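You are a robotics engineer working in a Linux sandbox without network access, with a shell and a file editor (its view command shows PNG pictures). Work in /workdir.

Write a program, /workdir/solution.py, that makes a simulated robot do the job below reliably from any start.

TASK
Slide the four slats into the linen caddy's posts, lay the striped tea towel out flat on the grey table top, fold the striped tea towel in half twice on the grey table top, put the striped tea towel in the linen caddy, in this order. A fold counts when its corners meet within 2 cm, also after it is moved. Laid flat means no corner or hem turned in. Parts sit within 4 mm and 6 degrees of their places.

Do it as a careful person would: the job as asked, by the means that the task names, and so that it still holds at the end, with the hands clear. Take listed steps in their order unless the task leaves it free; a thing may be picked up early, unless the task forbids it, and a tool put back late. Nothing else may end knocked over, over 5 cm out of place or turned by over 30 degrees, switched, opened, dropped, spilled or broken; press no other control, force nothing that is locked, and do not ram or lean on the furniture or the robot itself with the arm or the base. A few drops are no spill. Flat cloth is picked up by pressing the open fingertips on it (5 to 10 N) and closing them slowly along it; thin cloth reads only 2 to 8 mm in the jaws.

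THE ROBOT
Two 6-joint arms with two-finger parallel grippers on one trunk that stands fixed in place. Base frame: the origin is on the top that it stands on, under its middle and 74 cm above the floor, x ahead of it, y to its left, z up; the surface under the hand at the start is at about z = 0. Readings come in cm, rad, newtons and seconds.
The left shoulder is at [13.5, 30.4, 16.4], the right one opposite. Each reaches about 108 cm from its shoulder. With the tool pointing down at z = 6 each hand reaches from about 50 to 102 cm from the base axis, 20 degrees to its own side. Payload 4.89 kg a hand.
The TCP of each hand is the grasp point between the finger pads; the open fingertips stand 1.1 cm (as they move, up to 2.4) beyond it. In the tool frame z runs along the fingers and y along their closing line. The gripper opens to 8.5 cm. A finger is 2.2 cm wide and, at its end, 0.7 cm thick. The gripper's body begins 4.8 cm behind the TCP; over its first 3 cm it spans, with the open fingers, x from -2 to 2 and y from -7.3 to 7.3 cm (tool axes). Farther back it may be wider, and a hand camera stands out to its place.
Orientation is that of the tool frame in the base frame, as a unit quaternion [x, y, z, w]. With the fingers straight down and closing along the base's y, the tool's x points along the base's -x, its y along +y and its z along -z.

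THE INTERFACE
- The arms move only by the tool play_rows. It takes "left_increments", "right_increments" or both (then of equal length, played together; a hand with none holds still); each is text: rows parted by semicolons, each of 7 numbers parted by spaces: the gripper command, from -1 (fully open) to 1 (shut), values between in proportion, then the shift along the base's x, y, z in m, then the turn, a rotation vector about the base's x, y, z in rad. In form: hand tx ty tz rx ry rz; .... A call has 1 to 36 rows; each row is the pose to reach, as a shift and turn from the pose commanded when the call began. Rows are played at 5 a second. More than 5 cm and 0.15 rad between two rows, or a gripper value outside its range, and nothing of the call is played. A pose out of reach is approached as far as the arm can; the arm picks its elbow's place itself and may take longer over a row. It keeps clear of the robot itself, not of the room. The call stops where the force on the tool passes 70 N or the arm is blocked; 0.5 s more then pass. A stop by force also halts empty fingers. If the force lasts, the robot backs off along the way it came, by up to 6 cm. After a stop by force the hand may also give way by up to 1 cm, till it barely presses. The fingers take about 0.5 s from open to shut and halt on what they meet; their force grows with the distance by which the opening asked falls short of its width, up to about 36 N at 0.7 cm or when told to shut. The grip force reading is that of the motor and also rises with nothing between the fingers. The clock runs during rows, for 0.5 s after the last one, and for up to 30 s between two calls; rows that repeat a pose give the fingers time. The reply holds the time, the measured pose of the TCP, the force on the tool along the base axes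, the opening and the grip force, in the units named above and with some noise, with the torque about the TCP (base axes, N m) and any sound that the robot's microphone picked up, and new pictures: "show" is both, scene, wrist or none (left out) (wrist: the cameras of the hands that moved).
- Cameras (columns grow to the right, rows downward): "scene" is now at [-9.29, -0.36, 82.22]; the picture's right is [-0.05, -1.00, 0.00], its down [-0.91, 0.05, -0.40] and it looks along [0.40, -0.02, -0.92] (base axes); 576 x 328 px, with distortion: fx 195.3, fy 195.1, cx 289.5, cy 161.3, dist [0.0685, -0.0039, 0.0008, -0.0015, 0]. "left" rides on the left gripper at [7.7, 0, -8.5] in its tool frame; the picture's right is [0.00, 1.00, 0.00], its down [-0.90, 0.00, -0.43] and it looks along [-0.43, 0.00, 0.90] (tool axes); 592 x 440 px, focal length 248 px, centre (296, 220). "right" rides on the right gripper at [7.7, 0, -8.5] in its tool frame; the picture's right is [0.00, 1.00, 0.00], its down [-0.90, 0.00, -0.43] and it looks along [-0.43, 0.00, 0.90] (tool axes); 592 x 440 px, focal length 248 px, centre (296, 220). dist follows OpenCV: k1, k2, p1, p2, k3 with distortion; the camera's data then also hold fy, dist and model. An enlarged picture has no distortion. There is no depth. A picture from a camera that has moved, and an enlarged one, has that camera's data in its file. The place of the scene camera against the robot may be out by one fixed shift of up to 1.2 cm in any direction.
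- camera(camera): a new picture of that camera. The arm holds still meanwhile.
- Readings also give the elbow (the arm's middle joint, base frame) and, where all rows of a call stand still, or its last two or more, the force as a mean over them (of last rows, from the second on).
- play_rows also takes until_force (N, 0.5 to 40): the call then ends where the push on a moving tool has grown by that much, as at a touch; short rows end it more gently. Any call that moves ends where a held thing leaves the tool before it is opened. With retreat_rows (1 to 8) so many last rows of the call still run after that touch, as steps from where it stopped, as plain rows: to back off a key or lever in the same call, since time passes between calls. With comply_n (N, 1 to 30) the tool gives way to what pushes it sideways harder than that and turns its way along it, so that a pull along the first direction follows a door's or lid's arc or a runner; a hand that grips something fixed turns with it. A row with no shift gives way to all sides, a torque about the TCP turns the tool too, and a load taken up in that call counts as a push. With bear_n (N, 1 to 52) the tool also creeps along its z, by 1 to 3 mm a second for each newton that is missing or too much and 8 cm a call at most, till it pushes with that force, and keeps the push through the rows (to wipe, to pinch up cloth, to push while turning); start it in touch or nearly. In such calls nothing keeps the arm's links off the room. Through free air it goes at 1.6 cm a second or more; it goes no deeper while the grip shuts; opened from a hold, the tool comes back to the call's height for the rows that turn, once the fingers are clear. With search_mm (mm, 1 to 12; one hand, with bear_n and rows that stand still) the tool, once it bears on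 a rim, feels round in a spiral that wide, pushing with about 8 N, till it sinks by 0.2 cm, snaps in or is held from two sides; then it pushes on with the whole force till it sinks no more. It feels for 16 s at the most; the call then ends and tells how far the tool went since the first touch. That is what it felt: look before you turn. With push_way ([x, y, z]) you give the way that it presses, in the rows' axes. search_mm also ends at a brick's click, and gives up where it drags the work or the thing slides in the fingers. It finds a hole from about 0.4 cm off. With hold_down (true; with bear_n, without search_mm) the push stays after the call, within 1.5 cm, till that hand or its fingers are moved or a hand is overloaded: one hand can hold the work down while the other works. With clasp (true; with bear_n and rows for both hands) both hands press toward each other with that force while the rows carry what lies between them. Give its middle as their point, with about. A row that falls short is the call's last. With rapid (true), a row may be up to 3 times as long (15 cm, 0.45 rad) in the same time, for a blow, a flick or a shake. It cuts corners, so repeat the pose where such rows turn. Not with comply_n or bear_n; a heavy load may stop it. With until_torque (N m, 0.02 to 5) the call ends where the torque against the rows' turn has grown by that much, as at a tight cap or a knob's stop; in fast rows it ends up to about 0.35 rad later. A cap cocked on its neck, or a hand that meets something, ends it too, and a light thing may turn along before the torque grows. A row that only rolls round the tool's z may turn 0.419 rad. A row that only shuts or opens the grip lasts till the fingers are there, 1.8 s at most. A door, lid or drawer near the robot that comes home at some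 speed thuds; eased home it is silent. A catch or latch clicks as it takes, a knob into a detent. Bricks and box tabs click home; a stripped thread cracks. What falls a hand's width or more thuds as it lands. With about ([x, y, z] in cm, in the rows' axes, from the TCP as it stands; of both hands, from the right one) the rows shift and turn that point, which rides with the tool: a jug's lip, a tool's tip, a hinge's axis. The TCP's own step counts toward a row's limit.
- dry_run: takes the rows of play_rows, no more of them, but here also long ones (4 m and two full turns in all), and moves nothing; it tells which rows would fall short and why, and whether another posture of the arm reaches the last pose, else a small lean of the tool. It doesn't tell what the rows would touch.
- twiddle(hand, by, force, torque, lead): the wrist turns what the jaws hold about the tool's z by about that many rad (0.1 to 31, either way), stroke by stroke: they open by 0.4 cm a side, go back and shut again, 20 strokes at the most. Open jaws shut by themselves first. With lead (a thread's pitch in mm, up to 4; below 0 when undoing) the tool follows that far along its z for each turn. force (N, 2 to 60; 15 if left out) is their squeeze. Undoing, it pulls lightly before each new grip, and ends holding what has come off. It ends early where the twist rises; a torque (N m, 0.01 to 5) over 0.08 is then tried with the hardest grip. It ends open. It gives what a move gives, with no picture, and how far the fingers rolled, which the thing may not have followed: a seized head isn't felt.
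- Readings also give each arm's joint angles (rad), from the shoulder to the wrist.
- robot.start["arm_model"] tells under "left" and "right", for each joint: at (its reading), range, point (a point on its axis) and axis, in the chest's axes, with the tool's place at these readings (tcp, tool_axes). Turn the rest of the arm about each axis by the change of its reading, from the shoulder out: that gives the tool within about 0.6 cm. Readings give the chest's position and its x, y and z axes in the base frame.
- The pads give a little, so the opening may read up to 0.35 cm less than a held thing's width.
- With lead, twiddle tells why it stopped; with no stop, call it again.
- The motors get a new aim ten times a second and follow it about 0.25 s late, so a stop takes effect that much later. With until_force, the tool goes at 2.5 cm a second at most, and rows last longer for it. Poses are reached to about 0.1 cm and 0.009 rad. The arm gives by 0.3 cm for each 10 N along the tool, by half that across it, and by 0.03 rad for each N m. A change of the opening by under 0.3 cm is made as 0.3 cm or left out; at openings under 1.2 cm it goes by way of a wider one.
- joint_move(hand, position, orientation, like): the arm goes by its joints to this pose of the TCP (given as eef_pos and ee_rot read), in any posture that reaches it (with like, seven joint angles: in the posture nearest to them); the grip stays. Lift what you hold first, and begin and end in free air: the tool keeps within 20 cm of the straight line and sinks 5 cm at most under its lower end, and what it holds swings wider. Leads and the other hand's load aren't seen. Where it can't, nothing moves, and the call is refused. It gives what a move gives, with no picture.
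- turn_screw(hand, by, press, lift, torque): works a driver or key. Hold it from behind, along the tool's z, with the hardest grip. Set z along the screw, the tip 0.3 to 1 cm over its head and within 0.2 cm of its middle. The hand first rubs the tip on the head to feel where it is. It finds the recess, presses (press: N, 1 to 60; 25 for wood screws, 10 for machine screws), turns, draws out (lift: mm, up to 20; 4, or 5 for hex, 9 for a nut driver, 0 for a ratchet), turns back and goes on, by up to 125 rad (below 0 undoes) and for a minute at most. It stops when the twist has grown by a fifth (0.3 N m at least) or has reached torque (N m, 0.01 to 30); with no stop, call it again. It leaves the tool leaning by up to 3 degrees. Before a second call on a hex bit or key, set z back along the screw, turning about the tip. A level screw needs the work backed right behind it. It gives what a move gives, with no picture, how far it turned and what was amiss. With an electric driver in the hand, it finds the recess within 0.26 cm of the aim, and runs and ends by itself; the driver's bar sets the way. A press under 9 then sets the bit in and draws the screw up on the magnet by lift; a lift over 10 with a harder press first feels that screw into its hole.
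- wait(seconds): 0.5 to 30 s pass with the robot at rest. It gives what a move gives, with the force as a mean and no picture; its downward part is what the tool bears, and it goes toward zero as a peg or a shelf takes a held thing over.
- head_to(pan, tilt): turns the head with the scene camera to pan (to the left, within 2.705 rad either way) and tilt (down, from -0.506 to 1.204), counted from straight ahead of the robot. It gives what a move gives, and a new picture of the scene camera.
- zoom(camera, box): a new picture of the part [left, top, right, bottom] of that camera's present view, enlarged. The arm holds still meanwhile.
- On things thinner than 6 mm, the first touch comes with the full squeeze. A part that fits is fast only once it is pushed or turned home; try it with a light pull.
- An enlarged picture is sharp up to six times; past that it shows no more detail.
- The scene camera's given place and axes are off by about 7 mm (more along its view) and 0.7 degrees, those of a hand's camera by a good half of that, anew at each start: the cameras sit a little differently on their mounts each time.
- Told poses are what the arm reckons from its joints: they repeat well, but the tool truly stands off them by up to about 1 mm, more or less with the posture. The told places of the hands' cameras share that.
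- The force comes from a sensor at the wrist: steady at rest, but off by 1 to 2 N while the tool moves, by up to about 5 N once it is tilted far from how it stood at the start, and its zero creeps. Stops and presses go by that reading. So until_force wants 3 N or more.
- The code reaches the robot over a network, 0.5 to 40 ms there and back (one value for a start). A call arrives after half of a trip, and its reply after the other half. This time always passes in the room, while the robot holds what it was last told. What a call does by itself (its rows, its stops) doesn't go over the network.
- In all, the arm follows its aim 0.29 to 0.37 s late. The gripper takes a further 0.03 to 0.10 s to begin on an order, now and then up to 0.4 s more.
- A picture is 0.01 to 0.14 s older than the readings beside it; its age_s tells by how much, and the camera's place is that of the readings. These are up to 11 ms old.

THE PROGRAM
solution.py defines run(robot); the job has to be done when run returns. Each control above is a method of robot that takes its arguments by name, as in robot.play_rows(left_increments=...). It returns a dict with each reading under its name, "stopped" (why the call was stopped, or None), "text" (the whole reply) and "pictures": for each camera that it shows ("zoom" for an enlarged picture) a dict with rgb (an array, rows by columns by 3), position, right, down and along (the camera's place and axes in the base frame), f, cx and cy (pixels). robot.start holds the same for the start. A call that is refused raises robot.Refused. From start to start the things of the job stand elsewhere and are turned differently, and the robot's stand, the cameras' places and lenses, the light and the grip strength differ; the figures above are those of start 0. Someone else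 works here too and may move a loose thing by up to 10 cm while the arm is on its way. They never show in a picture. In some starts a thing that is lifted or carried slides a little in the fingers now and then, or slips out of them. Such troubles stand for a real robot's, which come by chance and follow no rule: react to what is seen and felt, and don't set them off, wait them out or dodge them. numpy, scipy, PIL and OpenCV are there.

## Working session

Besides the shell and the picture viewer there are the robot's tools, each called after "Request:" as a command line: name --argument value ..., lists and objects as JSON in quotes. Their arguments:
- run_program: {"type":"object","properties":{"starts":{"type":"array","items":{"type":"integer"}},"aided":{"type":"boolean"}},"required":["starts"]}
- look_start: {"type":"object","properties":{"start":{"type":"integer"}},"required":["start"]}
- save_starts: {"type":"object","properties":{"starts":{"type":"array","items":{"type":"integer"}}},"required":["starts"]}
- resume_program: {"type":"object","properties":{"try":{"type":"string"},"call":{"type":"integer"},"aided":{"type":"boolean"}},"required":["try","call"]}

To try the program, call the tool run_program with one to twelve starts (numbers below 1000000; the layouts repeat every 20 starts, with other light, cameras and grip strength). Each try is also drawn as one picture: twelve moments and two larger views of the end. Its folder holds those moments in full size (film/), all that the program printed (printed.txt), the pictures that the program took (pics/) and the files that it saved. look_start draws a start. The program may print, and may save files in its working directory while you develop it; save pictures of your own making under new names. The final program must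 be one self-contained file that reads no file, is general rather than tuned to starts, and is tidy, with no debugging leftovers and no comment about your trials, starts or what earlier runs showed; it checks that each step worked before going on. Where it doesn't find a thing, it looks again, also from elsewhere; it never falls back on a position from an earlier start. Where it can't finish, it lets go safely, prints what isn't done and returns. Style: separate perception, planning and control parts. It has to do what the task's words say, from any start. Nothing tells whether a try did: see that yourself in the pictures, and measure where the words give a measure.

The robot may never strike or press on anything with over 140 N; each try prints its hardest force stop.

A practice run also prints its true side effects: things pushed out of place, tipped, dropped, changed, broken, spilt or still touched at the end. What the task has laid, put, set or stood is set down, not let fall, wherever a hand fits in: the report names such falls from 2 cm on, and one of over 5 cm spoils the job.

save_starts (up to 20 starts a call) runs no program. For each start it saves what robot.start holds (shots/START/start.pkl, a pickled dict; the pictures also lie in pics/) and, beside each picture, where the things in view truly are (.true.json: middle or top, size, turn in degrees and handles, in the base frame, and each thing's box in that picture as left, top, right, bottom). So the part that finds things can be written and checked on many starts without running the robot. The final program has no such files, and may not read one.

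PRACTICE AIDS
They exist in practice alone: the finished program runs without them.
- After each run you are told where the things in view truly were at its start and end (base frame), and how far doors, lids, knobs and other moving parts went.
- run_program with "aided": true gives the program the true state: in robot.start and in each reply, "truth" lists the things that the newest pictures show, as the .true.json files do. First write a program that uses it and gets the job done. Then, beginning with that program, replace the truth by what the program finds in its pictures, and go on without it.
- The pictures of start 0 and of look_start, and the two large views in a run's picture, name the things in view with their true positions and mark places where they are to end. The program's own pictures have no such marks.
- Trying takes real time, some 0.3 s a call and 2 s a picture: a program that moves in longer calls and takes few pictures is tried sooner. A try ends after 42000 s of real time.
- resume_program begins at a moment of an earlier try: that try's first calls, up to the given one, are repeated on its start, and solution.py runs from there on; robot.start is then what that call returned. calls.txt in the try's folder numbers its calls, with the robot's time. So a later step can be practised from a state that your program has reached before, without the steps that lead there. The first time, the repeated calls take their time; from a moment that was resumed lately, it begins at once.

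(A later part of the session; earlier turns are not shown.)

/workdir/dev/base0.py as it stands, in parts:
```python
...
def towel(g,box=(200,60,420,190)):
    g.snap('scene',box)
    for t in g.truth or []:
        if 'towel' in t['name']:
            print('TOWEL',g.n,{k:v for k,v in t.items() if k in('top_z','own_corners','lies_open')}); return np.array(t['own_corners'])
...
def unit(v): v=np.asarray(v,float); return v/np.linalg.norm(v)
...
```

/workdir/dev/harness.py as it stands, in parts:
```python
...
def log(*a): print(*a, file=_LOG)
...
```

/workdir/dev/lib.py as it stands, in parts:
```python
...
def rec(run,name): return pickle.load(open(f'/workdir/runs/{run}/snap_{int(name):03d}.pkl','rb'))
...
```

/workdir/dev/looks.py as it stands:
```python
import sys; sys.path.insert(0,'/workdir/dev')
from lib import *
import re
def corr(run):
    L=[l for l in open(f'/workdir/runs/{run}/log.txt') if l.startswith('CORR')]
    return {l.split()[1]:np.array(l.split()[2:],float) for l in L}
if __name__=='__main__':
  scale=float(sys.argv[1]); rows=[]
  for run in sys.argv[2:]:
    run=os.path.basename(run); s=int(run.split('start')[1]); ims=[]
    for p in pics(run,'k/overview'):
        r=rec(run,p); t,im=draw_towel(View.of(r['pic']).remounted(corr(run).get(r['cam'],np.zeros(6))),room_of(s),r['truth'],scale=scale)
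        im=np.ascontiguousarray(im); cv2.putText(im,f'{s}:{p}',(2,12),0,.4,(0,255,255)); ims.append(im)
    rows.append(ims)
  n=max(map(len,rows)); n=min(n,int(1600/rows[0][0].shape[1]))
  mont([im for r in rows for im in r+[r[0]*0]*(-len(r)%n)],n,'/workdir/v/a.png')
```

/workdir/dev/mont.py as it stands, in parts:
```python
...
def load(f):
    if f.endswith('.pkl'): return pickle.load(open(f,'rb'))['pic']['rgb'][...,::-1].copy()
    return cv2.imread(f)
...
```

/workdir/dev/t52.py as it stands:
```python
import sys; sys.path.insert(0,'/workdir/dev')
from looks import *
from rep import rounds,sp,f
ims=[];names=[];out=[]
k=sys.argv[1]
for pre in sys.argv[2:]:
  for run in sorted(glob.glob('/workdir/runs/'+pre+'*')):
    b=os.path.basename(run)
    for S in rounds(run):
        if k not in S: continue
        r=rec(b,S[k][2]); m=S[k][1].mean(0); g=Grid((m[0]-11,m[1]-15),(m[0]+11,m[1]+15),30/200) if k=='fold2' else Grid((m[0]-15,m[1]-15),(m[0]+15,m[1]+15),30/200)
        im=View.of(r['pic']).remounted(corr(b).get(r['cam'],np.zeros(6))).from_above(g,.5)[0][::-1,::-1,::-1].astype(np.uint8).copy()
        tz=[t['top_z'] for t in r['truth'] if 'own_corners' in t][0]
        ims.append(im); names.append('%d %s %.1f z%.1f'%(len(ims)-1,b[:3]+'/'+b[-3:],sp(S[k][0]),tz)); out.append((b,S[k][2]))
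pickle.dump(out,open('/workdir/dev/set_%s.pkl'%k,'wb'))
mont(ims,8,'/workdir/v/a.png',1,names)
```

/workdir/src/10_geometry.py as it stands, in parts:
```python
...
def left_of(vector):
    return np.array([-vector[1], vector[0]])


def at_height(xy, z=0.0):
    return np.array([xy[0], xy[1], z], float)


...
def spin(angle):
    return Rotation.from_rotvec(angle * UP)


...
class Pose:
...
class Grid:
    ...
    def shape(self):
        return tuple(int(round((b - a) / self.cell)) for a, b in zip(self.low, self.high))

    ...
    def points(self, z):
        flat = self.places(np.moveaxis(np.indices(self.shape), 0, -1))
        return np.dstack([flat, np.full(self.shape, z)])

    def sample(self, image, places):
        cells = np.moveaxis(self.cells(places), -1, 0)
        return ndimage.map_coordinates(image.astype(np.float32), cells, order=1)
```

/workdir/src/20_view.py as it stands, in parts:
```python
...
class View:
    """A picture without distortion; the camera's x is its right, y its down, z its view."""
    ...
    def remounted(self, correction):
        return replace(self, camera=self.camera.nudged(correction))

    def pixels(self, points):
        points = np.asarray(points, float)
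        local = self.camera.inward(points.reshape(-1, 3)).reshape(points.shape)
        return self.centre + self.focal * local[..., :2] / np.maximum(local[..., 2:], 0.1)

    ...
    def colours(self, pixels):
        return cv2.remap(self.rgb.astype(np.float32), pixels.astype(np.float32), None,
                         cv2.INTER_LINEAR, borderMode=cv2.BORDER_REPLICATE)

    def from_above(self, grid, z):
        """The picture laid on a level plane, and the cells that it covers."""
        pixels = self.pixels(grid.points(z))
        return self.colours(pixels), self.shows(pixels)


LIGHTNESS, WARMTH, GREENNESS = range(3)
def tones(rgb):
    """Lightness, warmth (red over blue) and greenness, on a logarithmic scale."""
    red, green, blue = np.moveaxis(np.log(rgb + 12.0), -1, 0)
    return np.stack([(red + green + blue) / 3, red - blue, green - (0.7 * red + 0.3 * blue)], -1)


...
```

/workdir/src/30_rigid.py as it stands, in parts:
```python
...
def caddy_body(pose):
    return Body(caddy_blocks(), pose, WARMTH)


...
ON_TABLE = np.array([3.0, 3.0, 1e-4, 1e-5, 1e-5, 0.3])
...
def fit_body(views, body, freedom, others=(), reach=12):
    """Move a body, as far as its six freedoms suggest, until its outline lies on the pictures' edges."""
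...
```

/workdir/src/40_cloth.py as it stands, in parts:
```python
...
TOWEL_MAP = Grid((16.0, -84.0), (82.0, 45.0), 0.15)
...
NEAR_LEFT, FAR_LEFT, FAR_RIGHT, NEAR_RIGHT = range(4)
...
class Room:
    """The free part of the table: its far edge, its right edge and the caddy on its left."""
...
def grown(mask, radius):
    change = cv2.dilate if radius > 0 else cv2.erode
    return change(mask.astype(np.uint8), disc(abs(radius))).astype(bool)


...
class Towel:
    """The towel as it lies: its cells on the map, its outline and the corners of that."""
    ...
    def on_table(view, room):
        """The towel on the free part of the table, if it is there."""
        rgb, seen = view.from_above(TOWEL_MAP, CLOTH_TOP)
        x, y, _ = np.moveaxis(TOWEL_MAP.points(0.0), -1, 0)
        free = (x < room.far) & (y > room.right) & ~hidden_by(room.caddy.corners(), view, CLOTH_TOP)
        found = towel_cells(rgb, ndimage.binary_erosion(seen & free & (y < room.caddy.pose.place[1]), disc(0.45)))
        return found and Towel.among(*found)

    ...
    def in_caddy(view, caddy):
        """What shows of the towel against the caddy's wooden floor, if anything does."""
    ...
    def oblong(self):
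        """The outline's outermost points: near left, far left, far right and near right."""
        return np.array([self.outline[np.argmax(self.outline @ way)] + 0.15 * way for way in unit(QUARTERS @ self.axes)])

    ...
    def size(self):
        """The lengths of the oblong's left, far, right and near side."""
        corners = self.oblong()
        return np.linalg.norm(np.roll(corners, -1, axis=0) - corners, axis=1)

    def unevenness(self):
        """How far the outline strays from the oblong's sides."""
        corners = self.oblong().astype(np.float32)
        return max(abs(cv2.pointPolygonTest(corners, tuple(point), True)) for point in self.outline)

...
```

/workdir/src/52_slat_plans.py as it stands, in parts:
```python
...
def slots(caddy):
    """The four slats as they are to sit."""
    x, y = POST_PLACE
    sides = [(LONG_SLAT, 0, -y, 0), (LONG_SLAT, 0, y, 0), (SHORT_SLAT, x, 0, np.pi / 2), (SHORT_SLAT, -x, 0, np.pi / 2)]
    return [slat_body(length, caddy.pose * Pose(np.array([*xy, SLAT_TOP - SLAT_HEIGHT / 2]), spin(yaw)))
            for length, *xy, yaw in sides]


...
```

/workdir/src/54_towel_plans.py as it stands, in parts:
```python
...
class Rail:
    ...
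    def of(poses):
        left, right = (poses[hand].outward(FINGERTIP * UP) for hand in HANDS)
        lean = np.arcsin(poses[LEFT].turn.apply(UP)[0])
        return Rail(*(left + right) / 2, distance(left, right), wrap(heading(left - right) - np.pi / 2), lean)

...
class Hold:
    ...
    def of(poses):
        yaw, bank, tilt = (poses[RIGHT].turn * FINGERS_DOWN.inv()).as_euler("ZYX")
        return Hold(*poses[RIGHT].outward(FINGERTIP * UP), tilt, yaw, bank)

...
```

View /workdir/v/a.png

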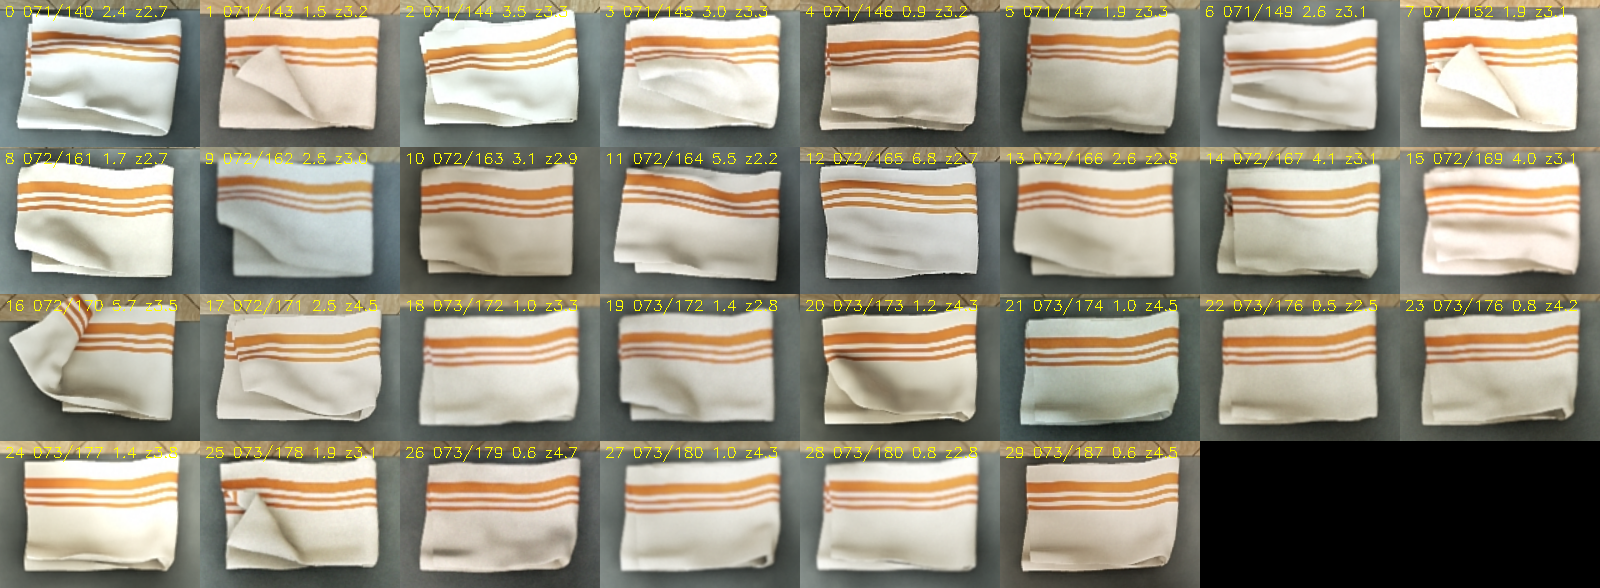

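```bash
cd /workdir/dev && cat > t53.py <<'EOF'
import sys; sys.path.insert(0,'/workdir/dev')
from looks import *
ims=[];names=[]
def room_from(b):
    L=open(f'/workdir/runs/{b}/log.txt').read()
    m=re.findall(r'find_room Room\(([-\d.]+), ([-\d.]+)',L)[-1]; w=[l for l in L.split('\n') if l.startswith('CADDY')][-1].split()
    return Room(float(m[0]),float(m[1]),caddy_body(Pose(np.array(w[1:4],float),spin(float(w[4])))))
if __name__=='__main__':
 for k,(b,n) in enumerate(pickle.load(open('set_fold2.pkl','rb'))):
    r=rec(b,n); v=View.of(r['pic']).remounted(corr(b)[r['cam']]); t=Towel.on_table(v,room_from(b)); c=t.oblong()
    c0=np.array([x['own_corners'] for x in r['truth'] if 'own_corners' in x][0]); s=np.linalg.norm(c0[:,None]-c0,axis=-1).max()
    al=unit(c[FAR_RIGHT]-c[FAR_LEFT]); ac=-left_of(al); depths=np.arange(-1,12,0.15)
    lines=(c[FAR_LEFT]+np.arange(1.5,20,0.5)[:,None]*al)[:,None]+depths[:,None]*ac
    o=TOWEL_MAP.sample(t.stripes,lines)>0.5; inn=TOWEL_MAP.sample(t.cells,lines)>0.5
    first=depths[o.argmax(1)]; last=depths[::-1][o[:,::-1].argmax(1)]; rim=depths[inn.argmax(1)]
    rgb,seen=v.from_above(TOWEL_MAP,0.5); red=np.log(cv2.GaussianBlur(rgb.mean(-1),(0,0),2.0)+12); sl=np.hypot(*np.gradient(red))/0.15
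    X,Y,_=np.moveaxis(TOWEL_MAP.points(0.),-1,0)
    zone=grown(t.cells,-2.0)&~grown(t.stripes,1.2)&(X<c[FAR_LEFT][0]-6)&(Y>c[FAR_LEFT][1]-12)
    print(k,b[:3],b[-3:],'true %.1f'%s,'size',t.size().round(1),'un %.1f'%t.unevenness(),'band %.1f %.1f'%((last-first).min(),np.median(last-first)),'hem %.1f %.1f'%((first-rim)[:6].mean(),np.median(first-rim)),'slope %.2f %.2f'%(np.percentile(sl[zone],95),sl[zone].max()),'orange %.2f'%(o.sum(1).min()*.15))
EOF
python3 t53.py
```

```text
0 071 140 true 2.4 size [17.3 22.6 17.4 22.8] un 0.9 band 2.6 2.9 hem 2.6 2.6 slope 0.43 0.61 orange 1.65
1 071 143 true 1.5 size [16.4 23.3 16.5 23.3] un 0.4 band 1.4 3.8 hem 2.8 2.9 slope 0.30 0.53 orange 1.50
2 071 144 true 3.5 size [13.4 23.7 15.6 23.1] un 2.0 band 3.2 3.8 hem 3.3 3.3 slope 0.44 0.51 orange 2.25
3 071 145 true 3.0 size [15.5 23.2 16.4 23.6] un 0.9 band 1.4 2.6 hem 2.9 3.0 slope 0.20 0.30 orange 1.50
4 071 146 true 0.9 size [16.  22.7 16.4 23. ] un 0.9 band 3.0 3.3 hem 3.0 3.0 slope 0.35 0.70 orange 1.80
5 071 147 true 1.9 size [17.3 22.4 18.1 21.5] un 1.0 band 3.2 3.6 hem 2.8 2.7 slope 0.34 0.64 orange 1.95
6 071 149 true 2.6 size [16.1 22.4 16.5 23.8] un 0.9 band 1.2 3.0 hem 4.7 3.9 slope 0.44 0.59 orange 1.35
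7 071 152 true 1.9 size [15.9 23.  17.2 23.3] un 0.5 band 1.0 3.8 hem 2.9 3.0 slope 0.29 0.50 orange 1.20
8 072 161 true 1.7 size [15.9 23.  16.5 21. ] un 2.1 band 3.8 4.1 hem 3.0 3.0 slope 0.29 0.69 orange 2.40
9 072 162 true 2.5 size [16.8 23.8 16.3 20.9] un 1.2 band 1.4 3.6 hem 1.7 2.2 slope 0.28 0.42 orange 1.50
10 072 163 true 3.1 size [15.9 22.6 16.3 21.6] un 1.2 band 3.9 4.1 hem 2.8 2.9 slope 0.16 0.50 orange 2.25
11 072 164 true 5.5 size [14.2 23.3 16.6 24.7] un 1.3 band 3.3 3.9 hem 1.2 2.3 slope 0.21 0.39 orange 2.25
12 072 165 true 6.8 size [16.6 22.9 16.5 22.8] un 0.7 band 3.6 3.9 hem 2.2 2.3 slope 0.25 0.31 orange 2.40
13 072 166 true 2.6 size [16.5 23.3 16.5 21.5] un 2.2 band 3.5 3.8 hem 2.9 3.0 slope 0.15 0.50 orange 1.95
14 072 167 true 4.1 size [15.9 22.7 17.1 23.3] un 0.8 band 3.2 3.8 hem 3.0 3.2 slope 0.16 0.39 orange 1.95
15 072 169 true 4.0 size [14.9 22.7 16.9 23. ] un 0.9 band 3.6 3.9 hem 2.9 3.0 slope 0.28 0.39 orange 1.50
16 072 170 true 5.7 size [ 9.4 25.1 14.3 20.4] un 2.2 band 0.0 4.1 hem -0.1 0.0 slope 0.70 0.82 orange 0.00
17 072 171 true 2.5 size [15.2 23.1 14.8 23.2] un 1.0 band 2.7 3.9 hem 2.8 2.6 slope 0.31 0.56 orange 1.95
18 073 172 true 1.0 size [15.9 23.2 16.2 23.5] un 0.6 band 3.6 3.9 hem 3.3 3.2 slope 0.12 0.20 orange 1.65
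19 073 172 true 1.4 size [15.5 23.2 16.6 21.5] un 1.4 band 3.3 3.8 hem 2.6 3.0 slope 0.21 0.48 orange 1.80
20 073 173 true 1.2 size [15.9 23.6 16.2 22.4] un 0.7 band 3.6 4.1 hem 2.8 2.9 slope 0.36 0.74 orange 2.40
21 073 174 true 1.0 size [15.9 22.7 16.1 22.7] un 0.9 band 3.8 4.1 hem 2.9 3.0 slope 0.30 0.51 orange 2.40
22 073 176 true 0.5 size [15.7 23.2 15.9 23.9] un 0.6 band 3.6 3.9 hem 3.0 3.3 slope 0.27 0.41 orange 1.95
23 073 176 true 0.8 size [15.7 23.6 16.4 22.5] un 0.6 band 3.6 3.8 hem 2.8 2.9 slope 0.17 0.26 orange 1.95
24 073 177 true 1.4 size [16.6 23.3 17.3 21.6] un 0.8 band 3.6 3.9 hem 2.7 2.9 slope 0.19 0.37 orange 1.80
25 073 178 true 1.9 size [15.9 23.4 15.9 22.5] un 0.5 band 1.2 3.9 hem 2.9 3.0 slope 0.45 0.56 orange 1.35
26 073 179 true 0.6 size [15.8 22.9 16.1 22.6] un 0.8 band 3.9 4.0 hem 2.9 3.0 slope 0.43 0.66 orange 2.25
27 073 180 true 1.0 size [15.5 23.3 16.3 23. ] un 0.9 band 2.4 3.8 hem 3.2 3.2 slope 0.12 0.24 orange 1.50
28 073 180 true 0.8 size [15.7 23.2 16.8 24. ] un 0.7 band 1.4 3.9 hem 2.8 3.0 slope 0.16 0.23 orange 1.50
29 073 187 true 0.6 size [16.1 23.1 15.8 22. ] un 0.7 band 3.9 3.9 hem 3.0 3.0 slope 0.23 0.41 orange 2.25
```

```bash
cd /workdir/dev && cat > t54.py <<'EOF'
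from t53 import *
for k,(b,n) in enumerate(pickle.load(open('set_fold2.pkl','rb'))):
    r=rec(b,n); v=View.of(r['pic']).remounted(corr(b)[r['cam']]); t=Towel.on_table(v,room_from(b)); c=t.oblong()
    lines=np.linspace(c[FAR_LEFT],c[FAR_RIGHT],24)[2:-2,None]+np.arange(1.,9.,.1)[:,None]*unit(c[NEAR_LEFT]-c[FAR_LEFT])
    P=np.concatenate([lines,np.full(lines.shape[:2]+(1,),.8)],-1)
    rgb=v.colours(v.pixels(P)); w=1-rgb[...,2]/rgb[...,0]; w=np.clip(w-np.percentile(w,20),0,None).sum(1)
    print(k,b[:3],b[-3:],'%.2f'%(w.min()/np.median(w)),(w/np.median(w)).round(1))
EOF
python3 t54.py; cat ../src/10_geometry.py | sed -n 1,107p
```

```text
0 071 140 0.77 [1.3 1.3 1.2 1.2 1.2 1.1 0.9 0.9 0.9 0.9 0.8 0.8 0.8 0.9 0.9 1.  1.  1.2 1.3 1.3]
1 071 143 0.76 [1.3 1.  1.  1.  0.8 0.8 0.8 1.  1.2 1.1 1.  1.  1.  1.  1.  1.  1.  1.  1.  1. ]
2 071 144 0.92 [1.  1.1 1.  1.  1.  1.  1.  1.  1.1 1.  0.9 1.  0.9 1.  1.  1.  1.  1.  1.  1. ]
3 071 145 0.90 [1.2 1.2 1.2 1.2 1.2 1.1 1.1 1.1 1.1 1.  1.  0.9 0.9 0.9 1.  1.  0.9 1.  0.9 1. ]
4 071 146 0.84 [1.2 1.2 1.2 1.2 1.2 1.1 1.1 1.1 1.  0.9 0.9 0.9 0.8 0.8 0.9 0.9 0.9 1.  1.  1. ]
5 071 147 0.90 [1.3 1.2 1.2 1.2 1.1 1.1 1.1 1.  1.  1.  0.9 0.9 0.9 0.9 0.9 1.  1.  1.  1.  1. ]
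6 071 149 0.82 [1.2 1.1 1.1 1.1 1.  1.  0.9 0.9 1.  0.9 0.8 0.8 0.9 1.  1.  1.  1.  1.  1.  1. ]
7 071 152 0.71 [1.4 1.3 1.1 1.  0.9 0.7 1.  1.1 1.4 1.2 1.2 1.  0.9 0.9 1.  1.  0.9 1.  1.  1. ]
8 072 161 0.95 [1.1 1.1 1.1 1.2 1.2 1.1 1.1 1.  1.  1.1 1.  1.  1.  1.  1.  1.  0.9 1.  1.  1. ]
9 072 162 0.96 [1.1 1.1 1.1 1.1 1.  1.  1.  1.  1.  1.  1.  1.  1.  1.  1.  1.  1.  1.  1.  1. ]
10 072 163 0.88 [1.3 1.3 1.3 1.3 1.2 1.2 1.2 1.1 1.1 1.  1.  0.9 0.9 0.9 0.9 0.9 1.  0.9 0.9 0.9]
11 072 164 0.85 [1.1 1.1 1.1 1.1 1.  1.  1.  1.  1.  1.  1.  0.9 0.9 0.9 0.9 0.9 1.  0.9 1.  1. ]
12 072 165 0.94 [1.1 1.2 1.1 1.1 1.1 1.  1.  1.  1.  1.  1.  1.  1.  0.9 1.  1.  1.  1.  1.  1. ]
13 072 166 0.95 [1.1 1.2 1.1 1.1 1.1 1.1 1.  1.  1.  1.  0.9 1.  1.  1.  1.  1.  1.  1.  1.  1. ]
14 072 167 0.94 [1.2 1.2 1.1 1.1 1.1 1.  1.  1.  1.  0.9 0.9 1.  0.9 0.9 1.  1.  1.  1.  1.  1. ]
15 072 169 0.77 [1.1 1.  1.1 1.  1.1 1.1 1.1 1.  1.1 1.  1.  1.  0.9 0.9 0.9 0.9 0.8 0.8 0.8 0.8]
16 072 170 0.13 [0.1 0.3 0.6 0.6 0.6 0.7 1.  1.5 1.4 1.1 1.  0.9 1.  1.1 1.1 1.2 1.2 1.3 1.4 1. ]
17 072 171 0.92 [1.  1.1 1.1 1.  1.  1.  1.1 1.  1.  1.  1.  1.  1.  1.  1.  0.9 1.  1.  1.  1. ]
18 073 172 0.88 [1.  1.1 1.2 1.1 1.  1.1 1.1 1.  1.  0.9 0.9 0.9 0.9 0.9 0.9 1.  1.  1.  1.  1. ]
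19 073 172 0.93 [1.1 1.1 1.1 1.1 1.1 1.  1.  1.  1.  1.  0.9 1.  1.  0.9 1.  1.  1.  1.  1.  1. ]
20 073 173 0.91 [1.1 1.2 1.3 1.4 1.3 1.3 1.2 1.2 1.  0.9 0.9 0.9 0.9 0.9 1.  1.  1.  1.  1.  1. ]
21 073 174 0.95 [1.1 1.  1.  1.  1.  1.  1.  1.  1.  1.  1.  1.  1.  1.  0.9 1.  1.  1.  1.  1. ]
22 073 176 0.89 [1.2 1.2 1.1 1.1 1.1 1.1 1.1 1.1 1.  1.  0.9 0.9 0.9 1.  1.  1.  1.  1.  1.  1. ]
23 073 176 0.90 [1.2 1.1 1.2 1.2 1.2 1.1 1.1 1.1 1.  1.  1.  1.  0.9 0.9 1.  1.  1.  1.  0.9 0.9]
24 073 177 0.95 [1.4 1.5 1.5 1.4 1.3 1.3 1.2 1.2 1.1 0.9 1.  1.  1.  1.  1.  1.  1.  1.  1.  1. ]
25 073 178 0.68 [1.5 0.9 0.7 0.7 1.1 1.4 1.3 1.1 1.1 1.  1.  1.  1.  1.  0.9 1.  0.9 1.  1.  0.9]
26 073 179 0.96 [1.1 1.1 1.1 1.1 1.2 1.1 1.1 1.  1.  1.  1.  1.  1.  1.  1.  1.  1.  1.  1.  1. ]
27 073 180 0.91 [1.1 1.2 1.2 1.1 1.1 1.1 1.1 1.1 1.  1.  1.  1.  0.9 0.9 1.  1.  1.  1.  1.  1. ]
28 073 180 0.90 [1.1 1.  1.1 1.1 1.1 1.1 1.1 1.  0.9 0.9 0.9 1.  0.9 0.9 0.9 1.  1.  1.  1.  1. ]
29 073 187 0.93 [1.3 1.3 1.2 1.2 1.2 1.2 1.1 1.1 1.  0.9 0.9 1.  0.9 0.9 1.  1.  1.  1.  1.  1. ]


# ======================================================================================
# Geometry
# ======================================================================================

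def unit(vector):
    vector = np.asarray(vector, float)
    return vector / np.maximum(np.linalg.norm(vector, axis=-1, keepdims=True), 1e-9)


def distance(a, b):
    return float(np.linalg.norm(np.subtract(a, b)))


def heading(vector):
    return float(np.arctan2(vector[1], vector[0]))


def direction(angle):
    return np.array([np.cos(angle), np.sin(angle)])


def left_of(vector):
    return np.array([-vector[1], vector[0]])


def at_height(xy, z=0.0):
    return np.array([xy[0], xy[1], z], float)


def wrap(angle, period=2 * np.pi):
    return (angle + period / 2) % period - period / 2


def spin(angle):
    return Rotation.from_rotvec(angle * UP)


def main_axis(points):
    return np.linalg.eigh(np.cov(points.T))[1][:, -1]


def block(middle, half, top):
    """The eight corners of an upright block that stands on the table."""
    signs = itertools.product((-1, 1), (-1, 1), (0, 1))
    return np.array([[middle[0] + a * half[0], middle[1] + b * half[1], c * top] for a, b, c in signs])


@dataclass(frozen=True)
class Pose:
    place: np.ndarray
    turn: Rotation

    @property
    def yaw(self):
        return heading(self.turn.apply([1.0, 0.0, 0.0]))

    def outward(self, points):
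        """From this frame to the base frame."""
        return self.turn.apply(points) + self.place

    def inward(self, points):
        """From the base frame to this frame."""
        return self.turn.inv().apply(np.asarray(points) - self.place)

    def shifted(self, shift):
        return Pose(self.place + shift, self.turn)

    def nudged(self, change):
        """Moved by a shift and a rotation vector, both in its own axes."""
        return Pose(self.outward(change[:3]), self.turn * Rotation.from_rotvec(change[3:]))

    def near(self, other, length, angle):
        return distance(self.place, other.place) < length and (self.turn * other.turn.inv()).magnitude() < angle

    def inverse(self):
        return Pose(self.inward(np.zeros(3)), self.turn.inv())

    def __mul__(self, other):
        return Pose(self.outward(other.place), self.turn * other.turn)


@dataclass(frozen=True)
class Grid:
    """A map of the table from above: rows run along x and columns along y."""
    low: tuple
    high: tuple
    cell: float

    @property
    def shape(self):
        return tuple(int(round((b - a) / self.cell)) for a, b in zip(self.low, self.high))

    def places(self, cells):
        return np.add(self.low, np.asarray(cells, float) * self.cell)

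    def cells(self, places):
        return (np.asarray(places, float)[..., :2] - self.low) / self.cell

    def points(self, z):
        flat = self.places(np.moveaxis(np.indices(self.shape), 0, -1))
        return np.dstack([flat, np.full(self.shape, z)])

    def sample(self, image, places):
        cells = np.moveaxis(self.cells(places), -1, 0)
        return ndimage.map_coordinates(image.astype(np.float32), cells, order=1)
```

```bash
cd /workdir/dev && grep -h "TOWEL caddy" ../runs/073*/log.txt | cut -c1-170; grep -h CADDY ../runs/073*/log.txt | awk '{printf "%.1f %.1f %.2f; ", $2,$3,$5}'; python3 t52.py stowed 071 073; cat smoke8.py
```

```text
TOWEL caddy area 0.26 size [22.69 15.6  21.38 15.67] uneven 2.3 oblong [[38.0, 14.5], [60.5, 17.7], [63.2, 2.3], [42.1, -0.7]] [([38.0, 14.1], 0.75), ([60.6, 17.4], 0.59)
TOWEL caddy area 0.25 size [22.46 15.34 22.21 14.52] uneven 1.3 oblong [[38.7, 15.3], [61.0, 17.7], [63.3, 2.5], [41.1, 0.9]] [([61.3, 17.2], 0.67), ([38.7, 15.0], 1.0)]
TOWEL caddy area 0.25 size [23.31 15.48 20.64 13.93] uneven 1.2 oblong [[37.1, 13.3], [60.2, 16.8], [61.2, 1.3], [40.6, -0.2]] [([60.2, 16.5], 0.89), ([37.2, 13.0], 0.76)
TOWEL caddy area 0.25 size [22.88 15.22 20.38 15.41] uneven 2.4 oblong [[37.7, 14.1], [60.3, 17.9], [61.8, 2.7], [41.7, -0.8]] [([60.3, 17.5], 0.71), ([37.7, 13.5], 0.81)
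TOWEL caddy area 0.25 size [23.12 15.55 21.07 14.46] uneven 1.4 oblong [[33.0, 14.3], [55.9, 17.7], [58.1, 2.3], [37.1, 0.4]] [([34.2, 6.8], 0.43), ([56.0, 17.4], 0.71), 
TOWEL caddy area 0.25 size [23.11 16.31 20.55 14.75] uneven 1.4 oblong [[34.1, 14.6], [57.0, 17.7], [57.0, 1.4], [36.5, 0.1]] [([57.1, 17.4], 0.62), ([34.2, 14.5], 0.98)]
TOWEL caddy area 0.25 size [23.07 15.73 20.36 14.53] uneven 1.2 oblong [[33.8, 13.4], [56.4, 17.6], [57.7, 2.0], [37.6, -0.6]] [([56.4, 17.5], 0.71), ([33.6, 12.6], 0.77)
TOWEL caddy area 0.25 size [22.8  16.24 22.86 14.65] uneven 2.2 oblong [[33.6, 13.6], [56.1, 17.4], [58.6, 1.3], [35.9, -0.9]] [([33.6, 13.2], 0.53), ([55.6, 17.5], 0.92)
TOWEL caddy area 0.24 size [23.05 15.88 19.35 13.91] uneven 1.1 oblong [[36.5, 12.1], [58.9, 17.5], [60.3, 1.7], [41.1, -1.1]] [([36.6, 12.0], 0.78), ([59.2, 17.0], 0.75)
TOWEL caddy area 0.25 size [22.97 15.97 19.86 15.37] uneven 2.1 oblong [[36.0, 22.2], [58.2, 27.9], [61.2, 12.2], [41.8, 8.0]] [([58.3, 27.6], 0.5)]
TOWEL caddy area 0.25 size [22.97 15.6  21.04 14.69] uneven 1.3 oblong [[35.8, 21.7], [57.9, 27.9], [62.2, 12.9], [41.6, 8.2]] [([58.0, 27.6], 0.71), ([35.8, 21.4], 0.9)]
TOWEL caddy area 0.24 size [22.89 15.46 20.28 13.64] uneven 1.4 oblong [[27.8, 13.6], [50.4, 17.7], [51.4, 2.3], [31.3, 0.4]] [([50.4, 17.4], 0.44), ([27.9, 13.3], 0.81)]
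50.5 7.5 -0.00; 49.2 6.6 -0.01; 50.4 7.6 0.00; 45.5 7.4 0.00; 45.6 7.6 -0.00; 45.5 7.6 -0.00; 45.5 7.3 0.00; 49.2 6.6 0.05; 49.1 16.6 0.12; 54.1 16.8 0.05; 40.3 7.4 0.00; 40.5 7.5 -0.00; from smoke import *
import lib
run='071_start146'
rb=Fake(); rb.dry_run=lambda **k:{'text':'every row is in reach'}; arms=Arms(rb); cams=Cameras(rb,arms); w=CaddyWatch(arms,cams); f=TowelFolder(arms,cams,w); w.caddy=room_of(146).caddy
ps=[int(p) for p in pics(run,'k/overview')]; print(ps)
V={p:View.of(rec(run,p)['pic']).remounted(corr(run)['right']) for p in ps}
def see(*l):
    it=iter(l); cur=[None]
    def look(name,pts):
        if len(pts) and np.ptp(np.asarray(pts)[:,1])>50: cur[0]=next(it,cur[0])
        return V[cur[0]]
    cams.look=look
f.hands.touch=lambda h: arms.shift([h],-1.*UP); f.hands.tighten=lambda s:42.5; w.measure=lambda:None; f.look_into_caddy=lambda:None
see(266); print(f.flatten(),rb.t); t=f.look()
see(ps[-3]); s=f.fold_lengthwise(t); print(s.size(),rb.t)
see(ps[-2],ps[-1]); p=f.fold_across(s); print(p.size(),rb.t)
f.stow(p); print(rb.t)
```

View /workdir/v/a.png

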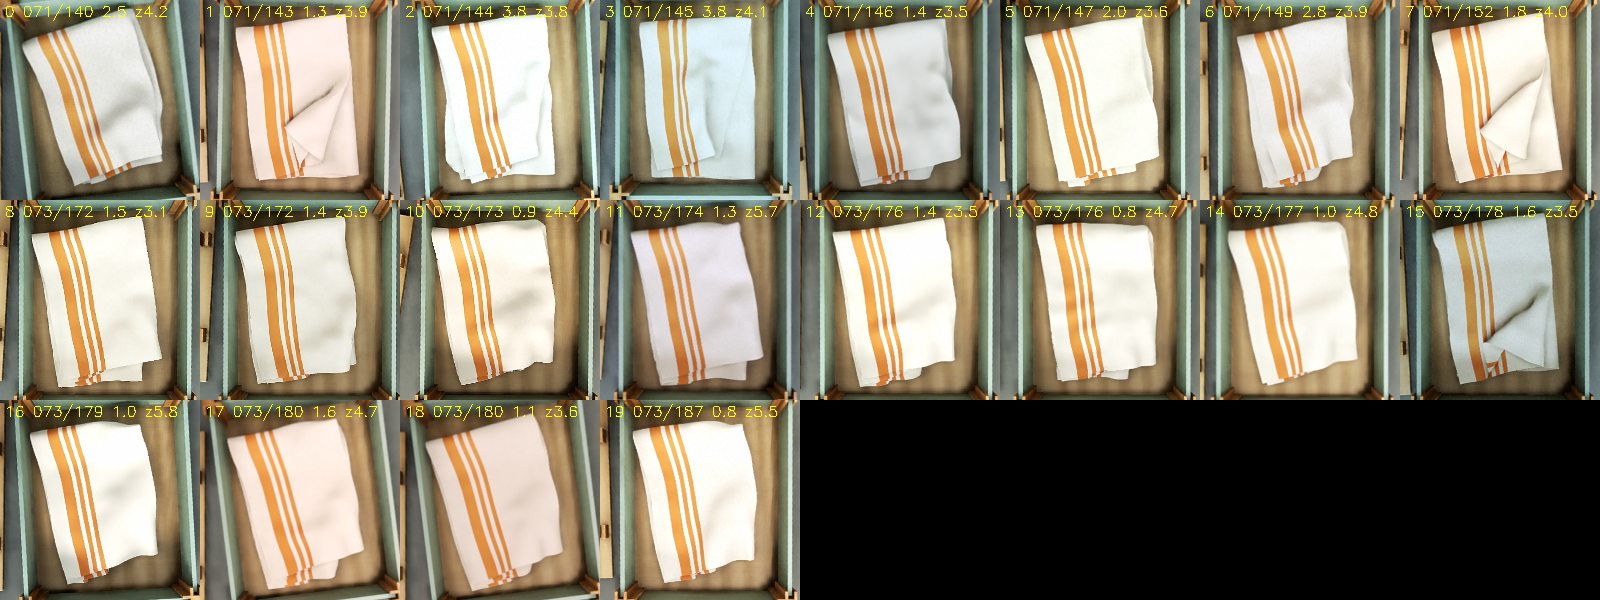

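```bash
cd /workdir/dev && cat ed.py && cat > t55.py <<'EOF'
from t53 import *
def open_share(view,towel,z):
    corners=np.roll(towel.oblong(),-np.argmax(towel.size()),axis=0)
    sides=[np.linspace(at_height(corners[a],z),at_height(corners[b],z),30) for a,b in ((0,1),(3,2))]
    lines=np.linspace(*sides,200,axis=1)[3:-3,6:-6]
    warmth=ndimage.gaussian_filter1d(tones(view.colours(view.pixels(lines)))[...,WARMTH],1.0,axis=1)
    orange=warmth>np.percentile(warmth,[30,95])@[0.55,0.45]
    runs=(np.diff(orange.astype(int),axis=1)>0).sum(axis=1)
    return (runs>=3).mean(),''.join(map(str,runs))
for kind in ('stowed','fold2'):
  for k,(b,n) in enumerate(pickle.load(open('set_%s.pkl'%kind,'rb'))):
    r=rec(b,n); v=View.of(r['pic']).remounted(corr(b)[r['cam']]); room=room_from(b)
    if kind=='stowed':
        cad=fit_body([v],room.caddy,ON_TABLE,slots(room.caddy)).body; t=Towel.in_caddy(v,cad)
    else: t=Towel.on_table(v,room)
    print(kind,k,b[-3:],'%.2f %s'%open_share(v,t,1.8 if kind=='stowed' else 1.0),t.size().round(1),'%.1f'%t.unevenness(),'%.3f'%(t.area/46/30.8))
EOF
python3 t55.py; grep -h -B1 "STAGE fold1" ../runs/07[123]*/log.txt | grep TOWEL | cut -c1-70
```

```text
def sub(p,a,b,n=1):
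    p='/workdir/'+p; s=open(p).read(); assert a in s,(p,a); open(p,'w').write(s.replace(a,b) if n==0 else s.replace(a,b,n))
def between(p,a,b,new):
    p='/workdir/'+p; s=open(p).read(); i=s.index(a); j=s.index(b,i) if b else len(s); open(p,'w').write(s[:i]+new+s[j:])
def append(p,t): open('/workdir/'+p,'a').write(t)
stowed 0 140 1.00 333333333333333333333333 [22.6 16.4 23.  13.5] 1.6 0.261
stowed 1 143 0.71 333333333333333322222224 [22.7 16.2 23.7 15.1] 1.3 0.259
stowed 2 144 1.00 333333333333333333333333 [22.9 16.3 23.6 13.9] 1.8 0.262
stowed 3 145 1.00 333333333333333333333333 [22.9 16.2 23.9 15. ] 1.1 0.264
stowed 4 146 1.00 333333333333333333333333 [22.9 16.8 20.9 15.3] 1.6 0.261
stowed 5 147 1.00 333333333333333333333333 [23.  16.8 21.1 14.2] 1.2 0.257
stowed 6 149 1.00 333333333333333333333333 [22.5 16.3 20.8 14.1] 1.4 0.239
stowed 7 152 0.75 333333333333333321222233 [22.4 15.9 23.4 15.7] 1.7 0.257
stowed 8 172 1.00 333333333333333333333333 [22.7 15.6 21.4 15.7] 2.3 0.257
stowed 9 172 1.00 333333333333333333333333 [22.5 15.3 22.2 14.5] 1.3 0.247
stowed 10 173 1.00 333333333333333333333333 [23.3 15.5 20.6 13.9] 1.2 0.247
stowed 11 174 1.00 333333333333333333333333 [22.9 15.2 20.4 15.4] 2.4 0.253
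stowed 12 176 1.00 333333333333333333333333 [23.1 15.5 21.1 14.5] 1.4 0.249
stowed 13 176 1.00 333333333333333333333333 [23.1 16.3 20.6 14.7] 1.4 0.254
stowed 14 177 1.00 333333333333333333333333 [23.1 15.7 20.4 14.5] 1.2 0.247
stowed 15 178 0.83 333333333333333333321123 [22.8 16.2 22.9 14.6] 2.2 0.252
stowed 16 179 1.00 333333333333333333333333 [23.1 15.9 19.4 13.9] 1.1 0.235
stowed 17 180 1.00 333333333333333333333333 [23.  16.  19.9 15.4] 2.1 0.252
stowed 18 180 1.00 333333333333333333333333 [23.  15.6 21.  14.7] 1.3 0.251
stowed 19 187 1.00 333333333333333333333333 [22.9 15.5 20.3 13.6] 1.4 0.239
fold2 0 140 0.50 333333222232222322223333 [17.3 22.6 17.4 22.8] 0.9 0.281
fold2 1 143 0.67 333333333333333211112223 [16.4 23.3 16.5 23.3] 0.4 0.276
fold2 2 144 1.00 333333333333333333333333 [13.4 23.7 15.6 23.1] 2.0 0.259
fold2 3 145 0.46 333333211111122222323333 [15.5 23.2 16.4 23.6] 0.9 0.279
fold2 4 146 0.96 333333332333333333333333 [16.  22.7 16.4 23. ] 0.9 0.272
fold2 5 147 0.96 333333332333333333333333 [17.3 22.4 18.1 21.5] 1.0 0.279
fold2 6 149 0.54 333333333211122222223333 [16.1 22.4 16.5 23.8] 0.9 0.271
fold2 7 152 0.67 333333333333333211112223 [15.9 23.  17.2 23.3] 0.5 0.279
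fold2 8 161 1.00 333333333333333333333333 [15.9 23.  16.5 21. ] 2.1 0.272
fold2 9 162 0.71 123322223332333333333333 [16.8 23.8 16.3 20.9] 1.2 0.268
fold2 10 163 1.00 333333333333333333333333 [15.9 22.6 16.3 21.6] 1.2 0.266
fold2 11 164 1.00 333333333333333333333333 [14.2 23.3 16.6 24.7] 1.3 0.276
fold2 12 165 1.00 333333333333333333333333 [16.6 22.9 16.5 22.8] 0.7 0.272
fold2 13 166 1.00 333333333333333333333333 [16.5 23.3 16.5 21.5] 2.2 0.277
fold2 14 167 0.96 333333333333333332333333 [15.9 22.7 17.1 23.3] 0.8 0.273
fold2 15 169 1.00 333333333333333333333333 [14.9 22.7 16.9 23. ] 0.9 0.269
fold2 16 170 0.00 000000001122222222222222 [ 9.4 25.1 14.3 20.4] 2.2 0.210
fold2 17 171 0.96 333333333333333333333332 [15.2 23.1 14.8 23.2] 1.0 0.260
fold2 18 172 0.96 333333333332333333333333 [15.9 23.2 16.2 23.5] 0.6 0.275
fold2 19 172 1.00 333333333333333333333333 [15.5 23.2 16.6 21.5] 1.4 0.267
fold2 20 173 1.00 333333333333333333333333 [15.9 23.6 16.2 22.4] 0.7 0.268
fold2 21 174 1.00 333333333333333333333333 [15.9 22.7 16.1 22.7] 0.9 0.269
fold2 22 176 1.00 333333333333333333333333 [15.7 23.2 15.9 23.9] 0.6 0.273
fold2 23 176 1.00 333333333333333333333333 [15.7 23.6 16.4 22.5] 0.6 0.271
fold2 24 177 1.00 333333333333333333333333 [16.6 23.3 17.3 21.6] 0.8 0.273
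fold2 25 178 0.75 221112333333333333333333 [15.9 23.4 15.9 22.5] 0.5 0.266
fold2 26 179 1.00 333333333333333333333333 [15.8 22.9 16.1 22.6] 0.8 0.270
fold2 27 180 0.92 333333333333332233333333 [15.5 23.3 16.3 23. ] 0.9 0.271
fold2 28 180 0.88 333333332333223333333333 [15.7 23.2 16.8 24. ] 0.7 0.276
fold2 29 187 1.00 333333333333333333333333 [16.1 23.1 15.8 22. ] 0.7 0.264
TOWEL  area 0.53 size [15.7  46.04 15.35 47.17] uneven 1.0 oblong [[47
TOWEL  area 0.52 size [16.47 44.2  15.76 46.36] uneven 1.3 oblong [[49
TOWEL  area 0.52 size [15.77 46.18 15.47 46.55] uneven 0.5 oblong [[48
TOWEL  area 0.52 size [17.29 47.59 15.23 46.94] uneven 2.4 oblong [[54
TOWEL  area 0.53 size [15.71 46.22 15.36 46.97] uneven 0.6 oblong [[49
TOWEL  area 0.53 size [15.57 46.02 15.78 46.82] uneven 1.1 oblong [[49
TOWEL  area 0.53 size [15.59 45.96 15.57 46.76] uneven 1.1 oblong [[43
TOWEL  area 0.52 size [16.88 42.48 17.89 46.16] uneven 1.9 oblong [[49
TOWEL  area 0.53 size [15.68 45.29 16.54 46.9 ] uneven 1.0 oblong [[42
TOWEL  area 0.53 size [15.91 46.06 15.52 46.79] uneven 0.6 oblong [[53
TOWEL  area 0.52 size [15.38 45.79 15.69 47.15] uneven 0.6 oblong [[47
TOWEL  area 0.53 size [15.69 46.06 15.38 46.9 ] uneven 0.6 oblong [[49
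TOWEL  area 0.52 size [15.83 45.71 15.2  47.11] uneven 0.6 oblong [[47
TOWEL  area 0.52 size [15.66 45.98 15.47 46.6 ] uneven 0.8 oblong [[49
TOWEL  area 0.52 size [15.44 46.25 15.61 46.71] uneven 0.6 oblong [[49
TOWEL  area 0.53 size [15.82 45.95 15.38 47.05] uneven 0.5 oblong [[48
TOWEL  area 0.53 size [15.7  46.28 15.6  47.  ] uneven 0.8 oblong [[42
TOWEL  area 0.53 size [15.77 46.19 16.04 46.6 ] uneven 0.6 oblong [[43
TOWEL  area 0.53 size [15.85 45.77 15.88 46.7 ] uneven 0.7 oblong [[49
TOWEL  area 0.52 size [15.46 45.89 15.23 46.93] uneven 1.1 oblong [[48
TOWEL  area 0.53 size [16.26 45.98 15.2  46.74] uneven 0.7 oblong [[53
TOWEL  area 0.52 size [15.69 47.32 14.64 46.99] uneven 0.8 oblong [[52
TOWEL  area 0.53 size [15.66 46.03 15.4  46.96] uneven 1.0 oblong [[48
TOWEL  area 0.53 size [14.41 46.09 15.44 46.73] uneven 1.7 oblong [[53
TOWEL  area 0.53 size [15.82 45.96 15.36 47.04] uneven 0.9 oblong [[49
TOWEL  area 0.53 size [15.94 46.01 15.15 46.58] uneven 0.9 oblong [[47
TOWEL  area 0.53 size [15.69 46.29 15.69 46.69] uneven 1.0 oblong [[48
TOWEL  area 0.52 size [15.25 45.65 15.62 47.04] uneven 0.7 oblong [[50
TOWEL  area 0.53 size [15.87 45.95 15.39 46.96] uneven 0.9 oblong [[47
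TOWEL  area 0.53 size [15.54 46.33 15.4  47.07] uneven 0.9 oblong [[48
TOWEL  area 0.54 size [15.89 46.66 15.88 46.76] uneven 0.9 oblong [[47
TOWEL  area 0.53 size [15.89 45.85 15.41 47.14] uneven 0.7 oblong [[44
```

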